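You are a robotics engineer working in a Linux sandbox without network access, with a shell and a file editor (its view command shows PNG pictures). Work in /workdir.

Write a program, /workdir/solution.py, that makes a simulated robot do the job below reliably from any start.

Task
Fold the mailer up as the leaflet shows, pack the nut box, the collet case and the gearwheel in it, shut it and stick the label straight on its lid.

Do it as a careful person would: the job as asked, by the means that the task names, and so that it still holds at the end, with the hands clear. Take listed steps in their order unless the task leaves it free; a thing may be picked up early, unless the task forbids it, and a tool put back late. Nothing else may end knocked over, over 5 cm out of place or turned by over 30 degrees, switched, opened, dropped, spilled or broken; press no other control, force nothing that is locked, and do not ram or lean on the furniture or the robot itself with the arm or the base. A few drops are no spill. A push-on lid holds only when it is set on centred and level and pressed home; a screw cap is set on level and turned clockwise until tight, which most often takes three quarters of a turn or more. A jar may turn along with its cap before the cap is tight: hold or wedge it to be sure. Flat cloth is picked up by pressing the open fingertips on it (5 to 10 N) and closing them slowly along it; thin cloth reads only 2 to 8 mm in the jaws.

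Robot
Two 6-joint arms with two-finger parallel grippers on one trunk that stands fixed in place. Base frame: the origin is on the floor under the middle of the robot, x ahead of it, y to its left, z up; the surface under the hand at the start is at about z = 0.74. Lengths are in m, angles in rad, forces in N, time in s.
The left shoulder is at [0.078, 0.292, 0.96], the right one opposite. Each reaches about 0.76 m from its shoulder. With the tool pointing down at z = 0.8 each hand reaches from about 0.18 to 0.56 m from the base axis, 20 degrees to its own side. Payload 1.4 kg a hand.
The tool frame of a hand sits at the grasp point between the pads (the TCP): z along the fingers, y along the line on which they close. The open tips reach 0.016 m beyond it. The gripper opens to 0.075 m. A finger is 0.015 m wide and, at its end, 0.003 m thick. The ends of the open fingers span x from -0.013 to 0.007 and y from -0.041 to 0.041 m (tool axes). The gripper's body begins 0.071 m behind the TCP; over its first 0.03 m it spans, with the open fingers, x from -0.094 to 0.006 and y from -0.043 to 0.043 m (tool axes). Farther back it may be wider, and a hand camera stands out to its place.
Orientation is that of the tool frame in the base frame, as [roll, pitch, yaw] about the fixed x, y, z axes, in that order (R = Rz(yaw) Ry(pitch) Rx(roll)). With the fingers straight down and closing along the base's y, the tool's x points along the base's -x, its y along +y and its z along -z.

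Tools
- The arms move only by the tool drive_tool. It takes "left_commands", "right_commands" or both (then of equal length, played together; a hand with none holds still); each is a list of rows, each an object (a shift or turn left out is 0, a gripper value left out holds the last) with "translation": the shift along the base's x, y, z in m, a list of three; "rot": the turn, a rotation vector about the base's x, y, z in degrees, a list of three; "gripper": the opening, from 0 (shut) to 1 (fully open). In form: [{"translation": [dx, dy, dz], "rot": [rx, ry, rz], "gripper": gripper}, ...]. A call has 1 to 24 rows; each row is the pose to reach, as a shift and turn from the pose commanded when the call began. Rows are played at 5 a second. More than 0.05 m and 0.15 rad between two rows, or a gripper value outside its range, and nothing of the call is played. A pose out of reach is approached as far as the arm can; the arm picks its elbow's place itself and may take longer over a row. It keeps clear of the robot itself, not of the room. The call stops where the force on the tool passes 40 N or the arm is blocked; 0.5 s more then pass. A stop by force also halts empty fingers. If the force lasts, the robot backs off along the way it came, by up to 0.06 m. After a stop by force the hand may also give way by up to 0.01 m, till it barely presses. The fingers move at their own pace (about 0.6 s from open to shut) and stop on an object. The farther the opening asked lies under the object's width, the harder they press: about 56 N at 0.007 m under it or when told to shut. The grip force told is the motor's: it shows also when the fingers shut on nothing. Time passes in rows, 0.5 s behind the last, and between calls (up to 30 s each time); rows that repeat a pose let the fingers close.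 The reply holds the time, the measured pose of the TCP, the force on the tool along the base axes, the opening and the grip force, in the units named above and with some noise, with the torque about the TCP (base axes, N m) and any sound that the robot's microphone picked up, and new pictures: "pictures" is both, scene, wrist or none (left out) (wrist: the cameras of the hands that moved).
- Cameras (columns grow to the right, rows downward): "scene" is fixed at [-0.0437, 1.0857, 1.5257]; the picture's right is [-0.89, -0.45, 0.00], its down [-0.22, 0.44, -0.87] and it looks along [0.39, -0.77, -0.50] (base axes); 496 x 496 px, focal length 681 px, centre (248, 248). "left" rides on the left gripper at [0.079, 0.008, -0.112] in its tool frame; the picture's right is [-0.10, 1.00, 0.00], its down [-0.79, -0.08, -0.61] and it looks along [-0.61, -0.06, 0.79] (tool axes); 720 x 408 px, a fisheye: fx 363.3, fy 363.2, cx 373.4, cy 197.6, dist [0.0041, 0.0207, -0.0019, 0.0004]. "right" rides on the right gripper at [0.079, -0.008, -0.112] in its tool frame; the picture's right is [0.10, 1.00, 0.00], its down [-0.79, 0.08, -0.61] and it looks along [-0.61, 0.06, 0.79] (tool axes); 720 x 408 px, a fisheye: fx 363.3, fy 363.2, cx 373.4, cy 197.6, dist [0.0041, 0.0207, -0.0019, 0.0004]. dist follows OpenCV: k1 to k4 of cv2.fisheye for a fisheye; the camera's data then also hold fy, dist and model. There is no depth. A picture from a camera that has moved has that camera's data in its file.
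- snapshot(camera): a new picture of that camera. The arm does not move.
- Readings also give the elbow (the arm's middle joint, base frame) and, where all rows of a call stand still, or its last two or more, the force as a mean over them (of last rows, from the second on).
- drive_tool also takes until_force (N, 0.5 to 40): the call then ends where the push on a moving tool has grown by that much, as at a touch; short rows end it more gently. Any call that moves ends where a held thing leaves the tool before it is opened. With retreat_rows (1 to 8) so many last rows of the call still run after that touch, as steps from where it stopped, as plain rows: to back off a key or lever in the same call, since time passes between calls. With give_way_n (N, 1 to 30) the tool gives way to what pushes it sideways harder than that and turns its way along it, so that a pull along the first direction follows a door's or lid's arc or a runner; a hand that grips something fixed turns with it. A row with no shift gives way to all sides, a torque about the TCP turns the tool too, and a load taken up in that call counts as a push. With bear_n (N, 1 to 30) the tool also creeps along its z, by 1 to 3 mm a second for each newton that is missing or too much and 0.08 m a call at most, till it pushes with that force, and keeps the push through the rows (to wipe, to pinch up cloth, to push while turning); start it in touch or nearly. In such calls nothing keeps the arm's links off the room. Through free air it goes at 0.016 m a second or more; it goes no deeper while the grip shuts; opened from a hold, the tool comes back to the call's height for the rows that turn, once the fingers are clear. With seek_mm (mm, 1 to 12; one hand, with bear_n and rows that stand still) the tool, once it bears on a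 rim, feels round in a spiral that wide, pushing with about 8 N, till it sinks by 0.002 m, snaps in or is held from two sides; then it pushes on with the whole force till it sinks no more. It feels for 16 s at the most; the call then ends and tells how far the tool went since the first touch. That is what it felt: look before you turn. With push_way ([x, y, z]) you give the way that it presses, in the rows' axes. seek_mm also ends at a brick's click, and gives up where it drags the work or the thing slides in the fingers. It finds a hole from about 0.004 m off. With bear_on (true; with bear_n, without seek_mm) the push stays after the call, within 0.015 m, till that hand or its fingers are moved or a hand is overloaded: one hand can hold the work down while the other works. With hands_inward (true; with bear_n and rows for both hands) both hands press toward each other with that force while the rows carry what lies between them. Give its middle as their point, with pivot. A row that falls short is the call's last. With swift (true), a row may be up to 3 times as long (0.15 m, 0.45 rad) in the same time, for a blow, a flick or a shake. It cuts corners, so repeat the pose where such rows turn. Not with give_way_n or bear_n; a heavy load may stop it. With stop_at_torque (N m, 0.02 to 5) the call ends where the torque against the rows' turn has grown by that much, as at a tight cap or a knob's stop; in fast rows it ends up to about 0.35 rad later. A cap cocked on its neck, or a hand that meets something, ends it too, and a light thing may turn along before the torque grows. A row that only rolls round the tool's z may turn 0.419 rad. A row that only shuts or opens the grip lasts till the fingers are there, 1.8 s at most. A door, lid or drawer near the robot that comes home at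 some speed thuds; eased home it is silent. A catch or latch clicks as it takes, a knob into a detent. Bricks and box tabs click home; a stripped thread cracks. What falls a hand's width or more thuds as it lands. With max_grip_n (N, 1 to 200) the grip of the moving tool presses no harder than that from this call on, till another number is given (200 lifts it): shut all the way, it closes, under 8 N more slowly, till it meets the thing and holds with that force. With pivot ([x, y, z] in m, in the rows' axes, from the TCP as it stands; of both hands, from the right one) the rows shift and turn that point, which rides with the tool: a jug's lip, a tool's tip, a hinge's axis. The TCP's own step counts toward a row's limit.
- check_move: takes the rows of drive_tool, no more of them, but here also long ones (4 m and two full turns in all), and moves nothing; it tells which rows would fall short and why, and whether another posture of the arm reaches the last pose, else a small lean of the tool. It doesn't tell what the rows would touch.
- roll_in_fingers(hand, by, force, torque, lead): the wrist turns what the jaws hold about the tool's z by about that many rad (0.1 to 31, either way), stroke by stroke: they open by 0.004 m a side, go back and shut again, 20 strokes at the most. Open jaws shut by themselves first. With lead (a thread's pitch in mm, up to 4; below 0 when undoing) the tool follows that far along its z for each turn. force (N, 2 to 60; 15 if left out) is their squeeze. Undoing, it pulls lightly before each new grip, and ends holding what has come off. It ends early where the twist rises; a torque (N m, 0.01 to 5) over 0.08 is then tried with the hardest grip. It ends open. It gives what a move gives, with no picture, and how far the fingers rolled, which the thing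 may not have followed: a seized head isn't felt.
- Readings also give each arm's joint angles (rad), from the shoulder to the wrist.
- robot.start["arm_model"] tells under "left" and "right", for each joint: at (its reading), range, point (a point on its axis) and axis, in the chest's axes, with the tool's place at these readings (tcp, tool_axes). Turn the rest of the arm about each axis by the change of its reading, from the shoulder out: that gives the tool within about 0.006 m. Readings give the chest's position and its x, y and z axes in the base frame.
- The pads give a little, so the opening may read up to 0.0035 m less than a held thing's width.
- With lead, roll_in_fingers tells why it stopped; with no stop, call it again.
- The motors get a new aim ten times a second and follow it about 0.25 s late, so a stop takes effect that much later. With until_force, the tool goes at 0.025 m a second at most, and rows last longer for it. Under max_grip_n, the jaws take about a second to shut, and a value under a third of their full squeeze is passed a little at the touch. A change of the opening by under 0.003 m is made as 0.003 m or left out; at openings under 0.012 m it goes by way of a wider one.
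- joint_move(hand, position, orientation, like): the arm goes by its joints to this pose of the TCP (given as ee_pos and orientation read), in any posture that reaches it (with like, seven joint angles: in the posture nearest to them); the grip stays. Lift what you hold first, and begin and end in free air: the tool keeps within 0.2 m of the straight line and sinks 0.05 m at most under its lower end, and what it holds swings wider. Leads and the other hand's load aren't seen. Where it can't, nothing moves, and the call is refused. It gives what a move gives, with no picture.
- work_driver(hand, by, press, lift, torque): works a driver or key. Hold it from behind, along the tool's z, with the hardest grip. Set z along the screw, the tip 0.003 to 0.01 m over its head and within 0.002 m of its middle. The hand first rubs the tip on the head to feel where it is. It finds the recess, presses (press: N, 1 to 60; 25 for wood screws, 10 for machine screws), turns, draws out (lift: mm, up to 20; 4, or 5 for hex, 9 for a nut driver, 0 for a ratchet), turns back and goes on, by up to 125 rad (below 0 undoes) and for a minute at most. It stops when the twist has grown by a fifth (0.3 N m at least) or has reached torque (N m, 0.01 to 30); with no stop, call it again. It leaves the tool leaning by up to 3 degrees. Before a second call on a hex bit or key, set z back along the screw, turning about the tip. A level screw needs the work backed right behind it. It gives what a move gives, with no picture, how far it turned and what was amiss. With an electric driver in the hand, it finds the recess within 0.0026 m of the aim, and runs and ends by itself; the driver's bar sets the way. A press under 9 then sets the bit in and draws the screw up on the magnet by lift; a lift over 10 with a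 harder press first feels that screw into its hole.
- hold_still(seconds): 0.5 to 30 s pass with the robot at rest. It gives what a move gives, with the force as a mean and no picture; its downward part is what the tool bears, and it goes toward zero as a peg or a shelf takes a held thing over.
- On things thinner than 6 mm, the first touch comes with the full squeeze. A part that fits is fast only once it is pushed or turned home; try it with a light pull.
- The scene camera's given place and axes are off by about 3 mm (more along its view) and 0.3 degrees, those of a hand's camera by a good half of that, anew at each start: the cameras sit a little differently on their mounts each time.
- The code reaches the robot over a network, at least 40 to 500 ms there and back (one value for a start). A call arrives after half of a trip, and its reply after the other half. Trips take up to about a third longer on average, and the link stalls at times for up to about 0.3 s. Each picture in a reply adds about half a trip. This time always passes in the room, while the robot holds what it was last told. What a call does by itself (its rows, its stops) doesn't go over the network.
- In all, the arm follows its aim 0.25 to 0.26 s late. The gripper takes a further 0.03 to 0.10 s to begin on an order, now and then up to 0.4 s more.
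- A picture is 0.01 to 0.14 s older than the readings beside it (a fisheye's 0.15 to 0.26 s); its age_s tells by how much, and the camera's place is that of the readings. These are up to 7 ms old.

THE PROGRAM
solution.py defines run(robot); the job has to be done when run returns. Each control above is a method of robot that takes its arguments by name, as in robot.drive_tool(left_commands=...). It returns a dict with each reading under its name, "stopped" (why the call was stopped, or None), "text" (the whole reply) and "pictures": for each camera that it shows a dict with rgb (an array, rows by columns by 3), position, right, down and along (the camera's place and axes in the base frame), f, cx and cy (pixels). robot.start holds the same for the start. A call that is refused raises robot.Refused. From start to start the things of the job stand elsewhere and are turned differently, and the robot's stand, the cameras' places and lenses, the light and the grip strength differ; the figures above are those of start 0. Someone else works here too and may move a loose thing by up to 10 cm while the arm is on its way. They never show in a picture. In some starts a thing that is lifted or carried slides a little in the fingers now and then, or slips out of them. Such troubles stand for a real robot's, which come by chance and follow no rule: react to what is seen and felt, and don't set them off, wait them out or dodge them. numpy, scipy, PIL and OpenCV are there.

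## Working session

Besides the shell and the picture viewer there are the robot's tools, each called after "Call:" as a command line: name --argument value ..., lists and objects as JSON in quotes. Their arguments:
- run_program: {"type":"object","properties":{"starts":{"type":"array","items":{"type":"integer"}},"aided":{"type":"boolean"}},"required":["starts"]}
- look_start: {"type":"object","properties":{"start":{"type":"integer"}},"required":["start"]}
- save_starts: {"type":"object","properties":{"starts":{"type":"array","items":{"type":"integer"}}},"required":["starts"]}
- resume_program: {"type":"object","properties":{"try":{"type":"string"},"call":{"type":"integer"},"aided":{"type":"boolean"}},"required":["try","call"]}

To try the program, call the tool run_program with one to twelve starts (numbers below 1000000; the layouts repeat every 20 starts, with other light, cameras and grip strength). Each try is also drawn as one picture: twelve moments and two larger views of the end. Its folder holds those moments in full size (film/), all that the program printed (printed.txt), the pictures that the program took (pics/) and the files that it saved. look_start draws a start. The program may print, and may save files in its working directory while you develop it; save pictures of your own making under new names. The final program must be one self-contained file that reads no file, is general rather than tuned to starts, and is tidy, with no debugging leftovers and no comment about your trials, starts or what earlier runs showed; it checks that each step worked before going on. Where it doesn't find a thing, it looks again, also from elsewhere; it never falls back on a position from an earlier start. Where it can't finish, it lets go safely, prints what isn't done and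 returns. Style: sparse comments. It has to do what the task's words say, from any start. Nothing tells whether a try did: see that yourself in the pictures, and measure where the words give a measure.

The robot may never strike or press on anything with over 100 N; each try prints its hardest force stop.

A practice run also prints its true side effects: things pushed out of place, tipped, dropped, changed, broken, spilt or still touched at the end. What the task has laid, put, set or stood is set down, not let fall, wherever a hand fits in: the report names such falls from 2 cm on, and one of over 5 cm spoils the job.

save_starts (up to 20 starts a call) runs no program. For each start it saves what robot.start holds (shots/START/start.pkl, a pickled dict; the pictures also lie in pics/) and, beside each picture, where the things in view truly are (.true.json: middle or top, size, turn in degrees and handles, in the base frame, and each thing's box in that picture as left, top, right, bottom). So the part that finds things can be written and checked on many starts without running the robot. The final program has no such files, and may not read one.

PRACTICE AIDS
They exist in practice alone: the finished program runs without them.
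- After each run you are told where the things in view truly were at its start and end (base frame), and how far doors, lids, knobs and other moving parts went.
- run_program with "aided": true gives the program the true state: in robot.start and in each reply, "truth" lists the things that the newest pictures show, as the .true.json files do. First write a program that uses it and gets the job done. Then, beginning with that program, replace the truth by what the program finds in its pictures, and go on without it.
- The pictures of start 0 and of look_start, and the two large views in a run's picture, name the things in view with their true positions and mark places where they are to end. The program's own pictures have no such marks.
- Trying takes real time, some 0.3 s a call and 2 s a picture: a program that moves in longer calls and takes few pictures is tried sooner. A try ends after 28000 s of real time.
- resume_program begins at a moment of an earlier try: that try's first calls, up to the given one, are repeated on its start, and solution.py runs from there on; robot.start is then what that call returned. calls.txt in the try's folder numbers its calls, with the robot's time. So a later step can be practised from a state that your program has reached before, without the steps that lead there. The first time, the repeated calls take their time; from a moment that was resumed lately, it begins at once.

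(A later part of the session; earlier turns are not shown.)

```bash
cd /workdir/sol; wc -l p1.py p2.py p3.py p4.py wrap.py rp.py; cat p1.py
```

```text
   422 p1.py
   436 p2.py
   290 p3.py
   719 p4.py
    70 wrap.py
    43 rp.py
  1980 total
"""Fold the mailer, pack it, shut it and label it.

Lengths are in mm, forces in N, joint angles in rad and all other angles in degrees.
The mailer's frame lies under the middle of its base: x toward the lid, y to the left, z up.
"""
import math
import re
from functools import partial
from itertools import chain

import cv2
import numpy as np
from scipy.spatial.distance import cdist
from scipy.spatial.transform import Rotation

TABLE = 740.0
UP = np.array([0.0, 0.0, 1.0])
DOWN = np.diag([-1.0, 1.0, -1.0])


class Trouble(Exception):
    """A step did not go as planned."""


# ---------------------------------------------------------------- geometry

def sin(a):
    return math.sin(math.radians(a))


def cos(a):
    return math.cos(math.radians(a))


def rotv(v):
    return cv2.Rodrigues(np.array(v, float))[0]


def logr(R):
    return Rotation.from_matrix(R).as_rotvec()


def rx(a):
    return rotv([math.radians(a), 0, 0])


def ry(a):
    return rotv([0, math.radians(a), 0])


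def rz(a):
    return rotv([0, 0, math.radians(a)])


def pose(p=(0, 0, 0), R=np.eye(3)):
    T = np.eye(4)
    T[:3, :3], T[:3, 3] = R, p
    return T


def inv(T):
    return pose(-T[:3, :3].T @ T[:3, 3], T[:3, :3].T)


def apply(T, P):
    return np.asarray(P, float) @ T[:3, :3].T + T[:3, 3]


def heading(T):
    return math.degrees(math.atan2(T[1, 0], T[0, 0]))


def on_table(x, y, yaw=0):
    return pose([x, y, TABLE], rz(yaw))


def gap(A, B):
    """Distance and angle between two poses."""
    return np.linalg.norm(B[:3, 3] - A[:3, 3]), math.degrees(np.linalg.norm(logr(B[:3, :3] @ A[:3, :3].T)))


def between(A, B, u):
    return pose(A[:3, 3] + (B[:3, 3] - A[:3, 3]) * u, rotv(logr(B[:3, :3] @ A[:3, :3].T) * u) @ A[:3, :3])


def row_count(A, B, step, turn):
    d, a = gap(A, B)
    return max(1, math.ceil(max(d / step, a / turn) - 1e-6))


def back(T, d, up=0):
    """The tool pose T drawn back along the fingers and raised."""
    return pose(up * UP - d * T[:3, 2]) @ T


def pitched(yaw, pitch, roll=0):
    return rz(yaw) @ ry(-pitch) @ rx(roll) @ DOWN


def leaning(side, yaw, toward, lean):
    """Fingers that lean toward an azimuth; both azimuths count inward for the given side."""
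    return rotv(math.radians(lean) * np.array([sin(-side * toward), -cos(toward), 0])) @ rz(-side * yaw) @ DOWN


# ---------------------------------------------------------------- the blank

CARD = 3.0


def cut_blank():
    """Each panel as (parent, point on its hinge, hinge axis, outline)."""
    def mirrored(half):
        return half + [(x, -y) for x, y in half[::-1] if y]

    notch = [(-116.5 + 10 * cos(a), 10 * sin(a)) for a in (0, 30, 60, 90)]
    panels = {
        'base': (None, (0, 0), (1, 0), mirrored([(-51.5, 83.2), (51.5, 83.2)])),
        'front': ('base', (-51.5, 0), (-1, 0), mirrored(notch + [(-116.5, 80), (-51.5, 80)])),
        'back': ('base', (51.5, 0), (1, 0), mirrored([(51.5, 80), (116.5, 80)])),
        'lid': ('back', (116.5, 0), (1, 0), mirrored([(116.5, 72.5), (215.5, 72.5)])),
        'flap': ('lid', (215.5, 0), (1, 0), mirrored([(215.5, 68), (258, 68), (266, 65), (272, 59), (275, 50)]))}
    ear = [(54.5, 80), (54.5, 125), (57, 128), (99, 128), (112, 105), (114.5, 80)]
    inner = [(-49, 155.1), (-46.5, 218.1), (-9, 218.1), (-9, 221), (9, 221), (9, 218.1), (46.5, 218.1), (49, 155.1)]
    wing = [(118.5, 72.5), (121, 83), (128, 97), (141, 113), (157, 125), (165, 128), (190, 128), (209, 72.5)]
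    for n, s in (('left ', 1), ('right ', -1)):
        for name, parent, y, outline in (
                ('front ear', 'front', 80, [(-x, y) for x, y in ear]), ('back ear', 'back', 80, ear),
                ('outer', 'base', 83.2, [(-53, 83.2), (-53, 148.3), (53, 148.3), (53, 83.2)]),
                ('top', n + 'outer', 148.3, [(-49, 148.3), (-49, 155.1), (49, 155.1), (49, 148.3)]),
                ('inner', n + 'top', 155.1, inner), ('wing', 'lid', 72.5, wing)):
            panels[n + name] = (parent, (0, s * y), (0, s), [(x, s * y) for x, y in outline])
    return {name: (parent, np.r_[hinge, CARD / 2], np.array([d[1], -d[0], 0.0]), np.array(outline, np.float32))
            for name, (parent, hinge, d, outline) in panels.items()}


PANELS = cut_blank()
HINGES = list(PANELS)[1:]


def unfold(frame, folds):
    """The frame of each panel, to be applied to its coordinates on the flat blank."""
    T = {'base': frame}
    for name in HINGES:
        parent, hinge, axis, _ = PANELS[name]
        R = rotv(axis * math.radians(folds.get(name, 0)))
        T[name] = T[parent] @ pose(hinge - R @ hinge, R)
    return T


# ---------------------------------------------------------------- arms

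JOINTS = [0, 1, 3, 4, 5, 6]
STIFFNESS = 1e3 * np.array([80, 80, 80, 10, 10, 10.0])
# How far off each arm may be: joint zeros, joint gains, shoulder shift and tilt, camera shift and turn.
ARM_DOUBT = np.r_[0.015, 0.02, 0.02, 0.035, 0.035, 0.045, [0.008] * 6, 2, 2, 2, 0.008, 0.018, 1.8, 1.8, 4, [0.003] * 3]
TURN_WEIGHT = 30
TRUNK = 168, 848  # its front face and its top
TIP = np.array([-3.0, 0, 16])
FINGER = np.array([(-3, 2, 12, 5), (0, 3, 0, 5), (-16, 3, 0, 5)] + [(x, 5, -20, 6) for x in (-2, -19, -36)]
                  + [(x, 8, -38, 8) for x in (-4, -32, -60)] + [(x, 15, -53, 14) for x in (-8, -46, -84)], float)
PALM = np.array([(x, y, -71, 15) for x in (-81, -55, -30, -5) for y in (-31, 0, 31)]
                + [(-44, 0, z, 36) for z in (-115, -155)] + [(-44, 0, z, 50) for z in (-205, -265)]
                + [(15, 0, -126, 13), (42, 0, -126, 13), (83, 0, -119, 27)], float)


def hand_parts(opening):
    """Spheres (x, y, z, radius) in the tool frame: two fingers and the rest of the hand."""
    return [(FINGER + [0, opening / 2, 0, 0]) * [1, s, 1, 1] for s in (1, -1)] + [PALM]


class Arm:
    """The kinematics of one arm, its errors, its readings and what it was last told."""

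    def __init__(self, name, start):
        model, chest = start['arm_model'][name], np.array(start['chest position'])
        self.name, self.side = name, 1 if name == 'left' else -1
        self.q0, self.limits = np.array(model['at'])[JOINTS], np.array(model['range'])[JOINTS] + [0.08, -0.08]
        self.limits[2, 0] = 0.4  # a straight elbow misreads forces
        self.points = 1e3 * (np.array(model['point'])[JOINTS] + chest)
        self.axes = np.array(model['axis'])[JOINTS]
        self.axes /= np.linalg.norm(self.axes, axis=1)[:, None]
        self.cross = np.cross(np.eye(3), self.axes[:, None])
        self.tool = pose(1e3 * (model['tcp'] + chest), Rotation.from_matrix(np.transpose(model['tool_axes'])).as_matrix())
        self.errors = np.zeros(len(ARM_DOUBT))
        self.contact = TIP
        self.cast = np.full(3, 4.7)
        self.read(start)
        self.forget()
        self.in_step = True

    def read(self, reply):
        get = lambda key: reply[f'{self.name}_{key}']
        self.q = np.array(get('joint angles'))[JOINTS]
        self.reading = pose(1e3 * np.array(get('ee_pos')), Rotation.from_euler('xyz', get('orientation')).as_matrix())
        self.opening, self.grip = 1e3 * get('opening'), get('gripper_force')

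    def forget(self):
        """After a stop the arm stands where it is, and its aim is not exactly known."""
        self.command, self.goal, self.force, self.torque = self.reading, self.pose(), np.zeros(3), np.zeros(3)
        self.in_step = False

    def chain(self, q):
        """Joint points, joint axes and tool pose, for one posture or many."""
        a = (np.asarray(q) - self.q0)[..., None, None]
        T = np.zeros(a.shape[:-2] + (4, 4))
        T[..., :3, :3] = np.eye(3) + np.sin(a) * self.cross + (1 - np.cos(a)) * (self.cross @ self.cross)
        T[..., :3, 3] = self.points - (T[..., :3, :3] @ self.points[..., None])[..., 0]
        T[..., 3, 3] = 1
        for i in range(1, 6):
            T[..., i, :, :] = T[..., i - 1, :, :] @ T[..., i, :, :]
        R = T[..., :3, :3]
        return ((R @ self.points[..., None])[..., 0] + T[..., :3, 3], (R @ self.axes[..., None])[..., 0],
                T[..., 5, :, :] @ self.tool)

    def fk(self, q):
        return self.chain(q)[2]

    def jacobian(self, q):
        """The tool pose, and how each joint shifts the contact point and turns the tool."""
        points, axes, T = self.chain(q)
        return T, np.vstack([np.cross(axes, apply(T, self.contact) - points).T, axes.T])

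    def ik(self, G, q, rounds=40):
        """The posture for pose G and by how much it misses. At a limit the turn gives way, not the contact point."""
        for _ in range(rounds):
            T, J = self.jacobian(q)
            J[3:] *= TURN_WEIGHT
            miss = np.r_[apply(G - T, self.contact), TURN_WEIGHT * cv2.Rodrigues(G[:3, :3] @ T[:3, :3].T)[0].ravel()]
            for _ in range(3):
                dq = np.linalg.solve(J.T @ J + (3 + 5 * np.linalg.norm(miss)) * np.eye(6), J.T @ miss)
                barred = (q <= self.limits[:, 0]) & (dq < 0) | (q >= self.limits[:, 1]) & (dq > 0)
                if not barred.any():
                    break
                J[:, barred] = 0
            if np.abs(dq).max() < 1e-4:
                break
            q = np.clip(q + dq / max(1, np.abs(dq).max() / 0.4), *self.limits.T)
        return q, np.linalg.norm(miss)

    def posture(self, G):
        return min((self.ik(G, q) for q in (self.q, self.q0)), key=lambda found: round(found[1]))

    def offsets(self, q):
        return self.errors[:6] + self.errors[6:12] * (q - self.q0)

    def shoulder(self):
        R = rotv([*self.errors[15:17], 0])
        return pose(self.errors[12:15] + self.points[0] - R @ self.points[0], R)

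    def corrected(self, q, reading):
        return self.shoulder() @ self.fk(q + self.offsets(q)) @ inv(self.fk(q)) @ reading

    def pose(self):
        return self.corrected(self.q, self.reading)

    def lag(self):
        return apply(self.goal, self.contact) - apply(self.pose(), self.contact)

    def command_for(self, G, q, force):
        """The pose to ask for, so that the soft arm truly is at G while it pushes with this force."""
        G = inv(self.shoulder()) @ G
        for _ in range(4):
            q, miss = self.ik(G, q)
            if miss > 15:
                raise Trouble(f'a pose is out of reach of the {self.name} hand')
            bend = self.jacobian(q)[1].T @ np.r_[force, self.torque] / STIFFNESS
            asked = np.clip(q - self.offsets(q) + bend, *(self.limits + [-0.06, 0.06]).T)
            centres, radii = self.spheres([q, asked], 50)
            beyond = centres[..., ::2] - TRUNK
            depth = (radii + 4 - np.linalg.norm(np.maximum(beyond, 0), axis=2) - np.minimum(beyond.max(2), 0)).max()
            if depth < 0.5:
                break
            point, R = apply(G, self.contact), ry(min(depth / 2, 6))  # lean away from the trunk
            G = pose(point - R @ point, R) @ G
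        return self.fk(asked), q

    def spheres(self, Q, opening):
        """Centres and radii of spheres that fill the hand and the forearm, for each posture."""
        points, _, T = self.chain(Q)
        hand = np.vstack(hand_parts(opening))
        centres = hand[:, :3] @ T[:, :3, :3].transpose(0, 2, 1) + T[:, None, :3, 3]
        u = np.array([0, 0.3, 0.6, 0.9])[:, None]
        return (np.concatenate([centres, points[:, 3:4] * (1 - u) + points[:, 2:3] * u], 1),
                np.r_[hand[:, 3], [48] * len(u)])


def block(frame, low, high, margin):
    low, high = np.array(low, float), np.array(high, float)
    return frame @ pose((low + high) / 2), (high - low) / 2, margin


class Body:
    """Plays paths of true tool poses, with forces, on the two arms."""

    def __init__(self, robot):
        self.robot = robot
        self.left, self.right = self.arms = Arm('left', robot.start), Arm('right', robot.start)
        self.left.other, self.right.other = self.right, self.left
        self.clicks = 0

    def call(self, tool, **arguments):
        reply = getattr(self.robot, tool)(**arguments)
        if 'left_ee_pos' in reply:
            for arm in self.arms:
                arm.read(reply)
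        self.clicks += bool(re.search(r'heard.*click', reply['text']))
        return reply

    def wait(self, seconds):
        self.call('hold_still', seconds=seconds)

    def move(self, plans, step=30, turn=7, hold=0, **options):
        """Each plan is (poses, force, opening); force and opening are one value or a list with one for each pose.

        A single force is reached gradually, at the end of the move.
        """
        ways = {arm: [arm.goal] + plan[0] for arm, plan in plans.items()}
        marks = []
        for i in range(len(next(iter(ways.values()))) - 1):
            n = max(row_count(way[i], way[i + 1], step, turn) for way in ways.values())
            marks += [(i, k / n) for k in range(1, n + 1)]
        marks += marks[-1:] * hold
        rows, last = [], {arm: arm.command for arm in plans}
        q, start = {arm: arm.q for arm in plans}, {arm: arm.force for arm in plans}
        for k, (i, u) in enumerate(marks):
            row = {}
            for arm, (_, force, opening) in plans.items():
                listed = lambda v: v[min(max(i - 1, 0), len(v) - 1)] * (1 - u) + v[min(i, len(v) - 1)] * u
                if np.ndim(force) == 2:
                    arm.force = listed(force)
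                elif force is not None:
                    arm.force = start[arm] + (force - start[arm]) * (k + 1) / len(marks)
                arm.goal = between(ways[arm][i], ways[arm][i + 1], u)
                command, q[arm] = arm.command_for(arm.goal, q[arm], arm.force)
                row[arm] = command, listed(opening) if np.ndim(opening) else opening
            rows += self.rows_to(last, row, 45, 8)
            last = {arm: row[arm][0] for arm in plans}
        self.play(rows, options)

    @staticmethod
    def rows_to(poses, row, step, turn):
        n = max(row_count(poses[arm], row[arm][0], step, turn) for arm in row)
        return [{arm: (between(poses[arm], T, k / n), opening) for arm, (T, opening) in row.items()}
                for k in range(1, n + 1)]

    def play(self, rows, options, tries=4):
        while rows:
            commands = {}
            for arm in rows[0]:
                commands[arm.name + '_commands'] = listed = []
                for T, opening in (row[arm] for row in rows[:24]):
                    listed.append({'translation': ((T[:3, 3] - arm.command[:3, 3]) / 1e3).tolist(),
                                   'rot': np.degrees(logr(T[:3, :3] @ arm.command[:3, :3].T)).tolist()})
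                    if opening is not None:
                        listed[-1]['gripper'] = float(np.clip(opening / 75, 0, 1))
                arm.command = T
            reply = self.call('drive_tool', **commands, **options)
            why = reply['stopped'] or ''
            if 'left the tool' in why and tries:
                idle = {arm: (arm.command, None) for arm in self.arms}
                rows = [{**idle, **row} for row in rows[int(re.findall(r'\d+', why)[0]) - 1:]]
                for arm in self.arms:
                    arm.command, arm.in_step = arm.reading, False
                rows[:1] = self.rows_to({arm: arm.command for arm in self.arms}, rows[0], 20, 4)
                tries -= 1
                continue
            short = re.search(r'^(left|right) hand.*', reply['text'], re.M)
            if why or short:
                for arm in self.arms:
                    arm.forget()
                raise Trouble(why or short[0])
            rows = rows[24:]

    def get_in_step(self, arm):
        """In free air, make the robot's aim exactly the one that is kept here."""
        if not arm.in_step:
            like = np.zeros(7)
            like[JOINTS] = arm.q
            self.call('joint_move', hand=arm.name, position=(arm.command[:3, 3] / 1e3).tolist(), like=like.tolist(),
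                      orientation=Rotation.from_matrix(arm.command[:3, :3]).as_euler('xyz').tolist())
            arm.in_step = True

    def intrusion(self, arm, Q, opening, blocks):
        """How far the arm reaches into the margins round the blocks and the other arm, for each posture."""
        centres, radii = arm.spheres(np.atleast_2d(Q), opening)
        frames, half, margin = map(np.array, zip(*blocks))
        P = centres.reshape(-1, 3)
        out = np.abs((P - frames[:, None, :3, 3]) @ frames[:, :3, :3]) - half[:, None]
        distance = np.sqrt((np.maximum(out, 0) ** 2).sum(2)) + np.minimum(out.max(2), 0) - margin[:, None]
        others, sizes = arm.other.spheres([arm.other.q + arm.other.offsets(arm.other.q)], arm.other.opening)
        nearest = np.minimum(distance.min(0), (cdist(P, others[0]) - sizes - 20).min(1))
        return (radii - nearest.reshape(len(centres), -1)).max(1)

    def route(self, arm, G, opening, blocks):
        """Postures that lead to pose G and keep clear of things."""
        first = arm.ik(arm.goal, arm.q)[0]
        last, miss = arm.posture(G)
        if miss > 15:
            raise Trouble(f'a pose is out of reach of the {arm.name} hand')
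        at_start, at_end = self.intrusion(arm, [first, last], opening, blocks)

        def judge(vias):
            stops = [first, *vias, last]
            Q = np.vstack([np.linspace(a, b, 2 + int(np.abs(b - a) @ [16, 16, 14, 10, 8, 5]))[:-1]
                           for a, b in zip(stops, stops[1:])] + [last])
            run = np.r_[0, np.cumsum(np.linalg.norm(np.diff(Q, axis=0) * [400, 400, 350, 250, 200, 120], axis=1))]
            allowed = np.maximum(0, np.maximum(at_start - run / 4, at_end - (run[-1] - run) / 4))
            excess = np.maximum(0, self.intrusion(arm, Q, opening, blocks) - allowed)
            return (excess ** 2).sum() + run[-1] / 30, excess.max(), vias, Q

        best = judge(np.linspace(first, last, 4)[1:3])
        if best[1] > 2:
            backs = (0, 0), (50, 20), (20, 80), (70, 130)
            outs, ins = ([arm.ik(back(T, *b), q, 15)[0] for b in backs] for T, q in ((arm.goal, first), (G, last)))
            best = min([best] + [judge(np.array([a, b])) for a in outs for b in ins], key=lambda found: found[0])
        random = np.random.default_rng(0)
        for k in range(250):
            if best[1] < 3:
                break
            shift = random.normal(size=(2, 6)) * (random.random((2, 6)) < 0.5) * (0.08, 0.3)[k % 2]
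            best = min(best, judge(np.clip(best[2] + shift, *arm.limits.T)), key=lambda found: found[0])
        return list(arm.fk(best[3][1:-1])) + [G], best[1]
```

```bash
cd /workdir/sol; cat p3.py
```

```text
# ---------------------------------------------------------------- hands at the bench

ZERO = np.zeros(3)
RAIL = np.array([4, 0, -65.0])
CAMERA = np.array([79, 0, -112.0])
SHUT_FINGERS = np.array([(x, y, z) for z in range(16, -45, -2)
                         for x in np.linspace(np.interp(z, [-44, -20, 0, 16], [-75, -42, -22, -9]), 4, 7)
                         for y in np.interp(z, [-44, -20, 0, 16], [17, 10, 6, 3]) * np.array([1, -1])])
LABEL_HEIGHT = 66
# The bench as it lies round the dispenser: front edge, foot of the leaflet, and the blocks to keep clear of.
BENCH_EDGE, LEAFLET = -320, np.array([-25, 365, 0])
FIXTURES = [(pose(), (-43, -30, 60), (45, 30, 68)), (pose(), (-12, -40, 0), (60, 40, 66)),
            (pose(), (60, -42, 0), (148, 42, 82)), (pose(), (180, -900, 0), (400, 900, 900)),
            (pose(), (-400, -900, 0), (180, -270, 110)), (pose(LEAFLET, ry(27)), (0, 0, 0), (150, 420, 298))]
# Where the fingertips stand for a look at the mailer: x, y, z, inward yaw and pitch.
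STANDS = [(-50, 130, 170, 0, 10), (-20, 170, 170, 65, 20), (-30, 60, 250, 0, 0), (-90, 150, 130, 35, 15)]


class Edge:
    """Poses that put a finger on the free edge of a panel, which leaves its hinge toward an azimuth."""

    def __init__(self, hands, arm, hinge, azimuth, length, pitch):
        self.hands, self.arm, self.hinge, self.axes = hands, arm, np.r_[hinge, 0], rz(azimuth)
        self.length, self.turn = length, pitched(90 if azimuth < 0 else -90, pitch)
        self.offset = np.zeros(3)

    def way(self, angle):
        return self.axes @ [cos(angle), 0, sin(angle)]

    def at(self, angle, lean, opening, depth=0, out=0, up=0, inset=0):
        """Open jaws touch with the pad of the outer finger, shut ones with their back."""
        R = self.axes @ ry(lean) @ self.turn
        y = np.sign(self.way(0) @ R[:, 1]) * (opening / 2 if opening else -3 - 0.19 * depth)
        point = self.hinge + (self.length - inset) * self.way(angle) + out * self.way(0) + up * UP + self.offset
        return self.hands.place(self.arm, point, R, [4 - depth / 3, y, 16 - depth])

    def settle(self, way):
        """Take the place where the finger has come to rest as the true one along this way."""
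        self.offset -= way * np.clip(way @ self.hands.lag(self.arm), -7, 7)

    def force(self, angle, push, lift=0):
        """A push toward the hinge, aimed at the holding hand so that the blank does not turn."""
        force = lift * self.way(angle + 90) - push * self.way(angle)
        ahead, aside, _ = (self.hands.held - self.hinge - self.length * self.way(angle)) @ self.axes
        return force + self.axes[:, 1] * (self.way(0) @ force) * aside / ahead


class Hands:
    """Looking, moving and the basic handling of card. Points and forces are in the mailer's frame."""

    def __init__(self, robot):
        self.body = Body(robot)
        self.left, self.right = self.arms = self.body.arms
        self.eye = Tracker(self.arms)
        self.frame, self.folds = on_table(400, 0), self.eye.folds
        self.bench, self.loose, self.latched = None, {}, []
        self.holder = self.held = self.hold_pose = None

    def place(self, arm, point, R, contact=TIP):
        arm.contact = np.array(contact, float)
        return self.frame @ pose(point - R @ arm.contact, R)

    def tip_at(self, arm, x, y, z, yaw, pitch, roll=0):
        """The lowest corner of the fingertips is at height z."""
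        R = pitched(yaw, pitch, roll)
        return self.place(arm, [x, y, z + 9 * abs(R[2, 0]) + 2 * abs(R[2, 1])], R)

    def shifted(self, T, *shift):
        return pose(self.frame[:3, :3] @ shift) @ T

    def lag(self, arm):
        return arm.lag() @ self.frame[:3, :3]

    def plan(self, arm, path=None, force=None, opening=None):
        path = [arm.goal] if path is None else path if isinstance(path, list) else [path]
        return path, force if force is None else np.array(force, float) @ self.frame[:3, :3].T, opening

    def go(self, arm, path=None, force=None, opening=None, **options):
        self.body.move({arm: self.plan(arm, path, force, opening)}, **options)

    def blocks(self, margin=15, without=()):
        found = [block(pose(), (-200, -470, 0), (TRUNK[0], 470, TRUNK[1]), margin / 2)]
        found += [block(pose(arm.points[0] * [1, 1, 0]), (-60, -60, 0), (60, 60, 1020), margin) for arm in self.arms]
        if 'table' not in without:
            found.append(block(pose(), (0, -900, 0), (1000, 900, TABLE), margin + 5))
        if self.bench is not None:
            found += [block(self.bench @ T, low, high, margin + 5) for T, low, high in FIXTURES]
        found += [block(T, SHAPES[name].min(0) * [1, 1, 0], SHAPES[name].max(0) * [1, 1, 0] + 17 * UP, margin)
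                  for name, T in self.loose.items() if name not in without]
        if 'mailer' not in without:
            found += [block(T, [*PANELS[name][3].min(0), 0], [*PANELS[name][3].max(0), CARD], margin)
                      for name, T in unfold(self.frame, self.folds).items()]
        return found

    def tightness(self, arm, poses, opening, blocks):
        """Positive where the arm lacks reach or room at one of these poses."""
        Q, miss = map(np.array, zip(*map(arm.posture, poses)))
        return max(self.body.intrusion(arm, Q, opening, blocks).max(), 3 * miss.max() - 3)

    def first_free(self, arm, poses, opening, blocks):
        return next((G for G in poses if self.tightness(arm, [G], opening, blocks) <= 0), None)

    def travel(self, arm, G, opening=0, hold=1, **options):
        """Go through free air; with no opening given, the grip stays."""
        self.body.get_in_step(arm)
        path, excess = self.body.route(arm, G, max(opening or 0, arm.opening), self.blocks())
        if excess > 16:
            raise Trouble(f'the {arm.name} hand has no free way')
        self.go(arm, path, [ZERO], opening, hold=hold, **options)

    def stand_by(self, arm):
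        spots = (pose([x, self.frame[1, 3] + arm.side * y, 990], pitched(-arm.side * 15, 0))
                 for y in (270, 220, 330, 170) for x in (300, 260, 340))
        G = self.first_free(arm, spots, 0, self.blocks(25))
        if G is not None and gap(G, arm.goal)[0] > 30:
            self.travel(arm, G, hold=0)

    def snap(self, arm):
        return View(arm, self.body.call('snapshot', camera=arm.name)['pictures'][arm.name])

    def see(self, view, flat=False):
        """Take in one picture of the mailer."""
        before = [arm.pose() for arm in self.arms]
        for hinge in self.latched:
            self.eye.expect(hinge, 90, 0.7)
        seen = self.eye.observe_flat(view) if flat else self.eye.observe([view])
        for arm, T in zip(self.arms, before):
            arm.goal = arm.pose() @ inv(T) @ arm.goal
        self.frame, self.folds = self.eye.frame, self.eye.folds
        return seen

    def expect(self, **folds):
        """Each hinge is given its likely angle after the next action, and the doubt about that."""
        for name, (angle, doubt) in folds.items():
            self.eye.expect(name.replace('_', ' '), angle, doubt)

    def look(self, arm, *hinges, first=0):
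        """Look at the mailer, and again from elsewhere while it or one of these hinges stays in doubt."""
        self.eye.unsettle(*((2, 1, 1.5) if self.holder else (5, 2.5, 1.5)))
        self.folds, seen = self.eye.folds, False
        for x, y, z, yaw, pitch in [STANDS[first]] + STANDS[:first] + STANDS[first + 1:]:
            tries = (self.tip_at(arm, x + dx, arm.side * y, z + dz, -arm.side * yaw, pitch)
                     for dx, dz in ((0, 0), (-30, 20), (30, 20), (0, 50)))
            G = self.first_free(arm, tries, 0, self.blocks())
            if G is None:
                continue
            self.travel(arm, G, hold=2)
            seen |= self.see(self.snap(arm))
            if seen and all(self.eye.doubt_of(hinge) < 3.5 for hinge in hinges):
                return
        if not seen:
            raise Trouble('the mailer cannot be made out')

    def look_at(self, arm, point, distance, nth=0):
        """A picture with this point of the room well clear of the fingers, or None if no pose allows it."""
        offset = CAMERA + distance * np.array([-sin(19), 0, cos(19)])
        turns = [(0, 5), (45, 5), (0, 25), (90, 5), (0, -12), (45, 25), (45, -12), (-35, 10), (0, 40)]
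        G = self.first_free(arm, (pose(point - R @ offset, R) for R in (pitched(-arm.side * yaw, pitch)
                                  for yaw, pitch in turns[nth:] + turns[:nth])), 0, self.blocks())
        if G is not None:
            self.travel(arm, G, hold=2)
            return self.snap(arm)

    def take_hold(self, arm, point):
        self.holder, self.held, self.hold_pose = arm, np.r_[point, 0], arm.goal

    def holds_at(self, arm, G):
        return self.holder is arm and gap(self.hold_pose, G)[0] < 9

    def release(self):
        arm, self.holder = self.holder, None
        if arm:
            arm.torque = ZERO
            self.go(arm, force=ZERO, hold=2)
            if arm.opening > 1.2:
                self.go(arm, opening=32, hold=3)
            self.go(arm, back(arm.goal, 45, 35))

    def back_off(self):
        """Let go of whatever is held and draw both hands into free air."""
        self.holder = None
        for arm in self.arms:
            arm.torque = ZERO
            for way in ((45, 30), (0, 60), (30, 0), (0, 40)):
                if self.body.intrusion(arm, arm.ik(arm.goal, arm.q)[0], arm.opening, self.blocks(10))[0] <= 0:
                    break
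                try:
                    self.go(arm, None, [ZERO], arm.opening + 14 if arm.opening > 1.2 else None, hold=3)
                    self.go(arm, back(arm.goal, *way), step=12)
                except Trouble:
                    continue

    def press(self, arm, x, y, yaw, pitch, force=22):
        """Hold the mailer down with the shut fingertips."""
        G = lambda z: self.tip_at(arm, x, y, z, yaw, pitch)
        if self.holds_at(arm, G(3)):
            return
        self.release()
        self.travel(arm, back(G(32), 20), hold=0, max_grip_n=30)
        self.go(arm, G(10), hold=1)
        lever = np.abs(arm.jacobian(arm.q)[1][2, 3:]).max()
        self.go(arm, G(3), -4 * UP, step=1.5)
        self.go(arm, G(3), -min(force, 4000 / lever) * UP, hold=5)
        self.take_hold(arm, (x, y))

    def pinch(self, arm, force):
        self.go(arm, opening=0, hold=5, max_grip_n=force)
        if arm.opening < 1.2:
            raise Trouble(f'the {arm.name} hand has missed the card')

    def touch(self, arm, panel, x, y, R, folds, gap=0):
        """The shut fingers against a panel's outer face with their tip over (x, y); also the way they push."""
        T = unfold(pose(), {**self.folds, **folds})[panel]
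        tip = apply(T, [x, y, 0])
        P = apply(inv(T), tip + (SHUT_FINGERS - TIP) @ R.T)
        cell = np.clip(P[:, :2] + 300.5, 0, 599).astype(int)
        deepest = P[PANEL_MAP[cell[:, 0], cell[:, 1]] == list(PANELS).index(panel), 2].max()
        return self.place(arm, tip - T[:3, 2] * (deepest + gap), R), T[:3, 2]

    def follow(self, arm, path, angles, push, most, extra=lambda a: 0, size=3, gain=0.15, within=6, tries=3):
        """Push along an arc, a piece at a time and harder where the hand trails. path gives pose and direction."""
        for i in range(0, len(angles), size):
            piece = angles[i:i + size]
            for _ in range(tries):
                poses, ways = zip(*map(path, piece))
                self.go(arm, list(poses), [push * way + extra(a) for a, way in zip(piece, ways)], hold=1)
                lag, piece = self.lag(arm) @ ways[-1], piece[-1:]
                push = np.clip(push + gain * max(lag, -8), 0.5, most)
                if lag < within:
                    break
            if lag > 25:
                raise Trouble('a panel does not give way')

    def overfold(self, arm, path, angles):
        """Bend a wall far enough for its crease to stay."""
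        self.follow(arm, path, angles, 4, 12, size=len(angles), gain=0.7, within=1, tries=5)
        self.body.wait(8)

    def pry(self, arm, hinge, azimuth, length, pitch, top):
        """Lift a flat panel a little, by the friction of one pad on its edge."""
        edge, down = Edge(self, arm, hinge, azimuth, length, pitch), -4 * UP
        G = lambda angle, out=0, up=0: edge.at(angle, 12, 54, 0, out, up)
        self.travel(arm, G(0, 9, 35), 54, hold=0, max_grip_n=40)
        self.go(arm, G(0, 6, 6), hold=1)
        self.go(arm, G(0, 6), down, hold=1, step=1)
        edge.settle(UP)
        self.go(arm, [G(0, 4), G(0, 1)], edge.force(0, 7) + down, hold=3, step=1.5)
        edge.settle(edge.way(0))
        angles = [0, 1, 3, 6, *range(10, top + 1, 5)]
        self.go(arm, [G(a) for a in angles], [edge.force(a, 7, 1 + a / 40) for a in angles], hold=1)
        self.body.wait(2)
        self.go(arm, G(top), ZERO, hold=1)
        self.go(arm, [G(top * (1 - k / 8), 2 + 3 * k) for k in range(5)] + [G(top / 2, 20, 35)])

    def swing(self, arm, hinge, length, start, top, lean, push, deep, seconds):
        """Take a side panel by its free edge with the shut fingers and push it round."""
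        edge, flat = Edge(self, arm, hinge, arm.side * 90, length, 21), start < 6
        depth = min(length * sin(start) + 1.5, deep)
        down, out, inward = -3 * UP * (depth < deep), 5 if flat else 10, 5 if flat else 3.5

        def G(angle, out=0, up=0):
            over = angle > 103 - lean(angle)
            return edge.at(angle, lean(angle), 0, 0 if over else depth, out, up, depth if over else 0)

        self.travel(arm, G(start, out + 6, 35), hold=0, max_grip_n=20)
        self.go(arm, G(start, out, 5), hold=1)
        if depth < deep:
            self.go(arm, G(start, out), down, hold=1, step=1)
            edge.settle(UP)
        self.go(arm, [G(start, out - 1), G(start, 2)], edge.force(0, inward) + 0.6 * down, hold=2, step=1.5)
        if flat:
            edge.settle(edge.way(0))
        angles = [start, start + 2, start + 5, *np.arange(start + 10, top - 2, 5), top]
        self.follow(arm, lambda a: (G(a), edge.way(a + 90)), angles, push, 7, size=4,
                    extra=lambda a: edge.force(a, np.interp(a, [min(start, 44), 45, 65], [inward, 2, 0])))
        self.body.wait(seconds)
        rest = 0.62 * top - 14
        self.go(arm, [G(a) for a in np.linspace(top, rest, 6)] + [G(rest, 10, 3), G(rest, 20, 50)], [ZERO])

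    def fold_in(self, arm, path, start, top, push, most, come, leave):
        """Push a flap of the lid round by its face, far enough to stay at a right angle."""
        G = path(start, 13)[0]
        self.travel(arm, self.shifted(G, *come), hold=0, max_grip_n=20)
        self.go(arm, G, hold=1)
        self.follow(arm, path, [start, *np.arange(start + 5, top - 5, 10), top], push, most)
        self.body.wait(5)
        self.go(arm, [path(a)[0] for a in (150, 130, 110, 95, 80)] + [path(75, 8)[0]], [ZERO], step=20)
        self.go(arm, self.shifted(arm.goal, *leave))
```

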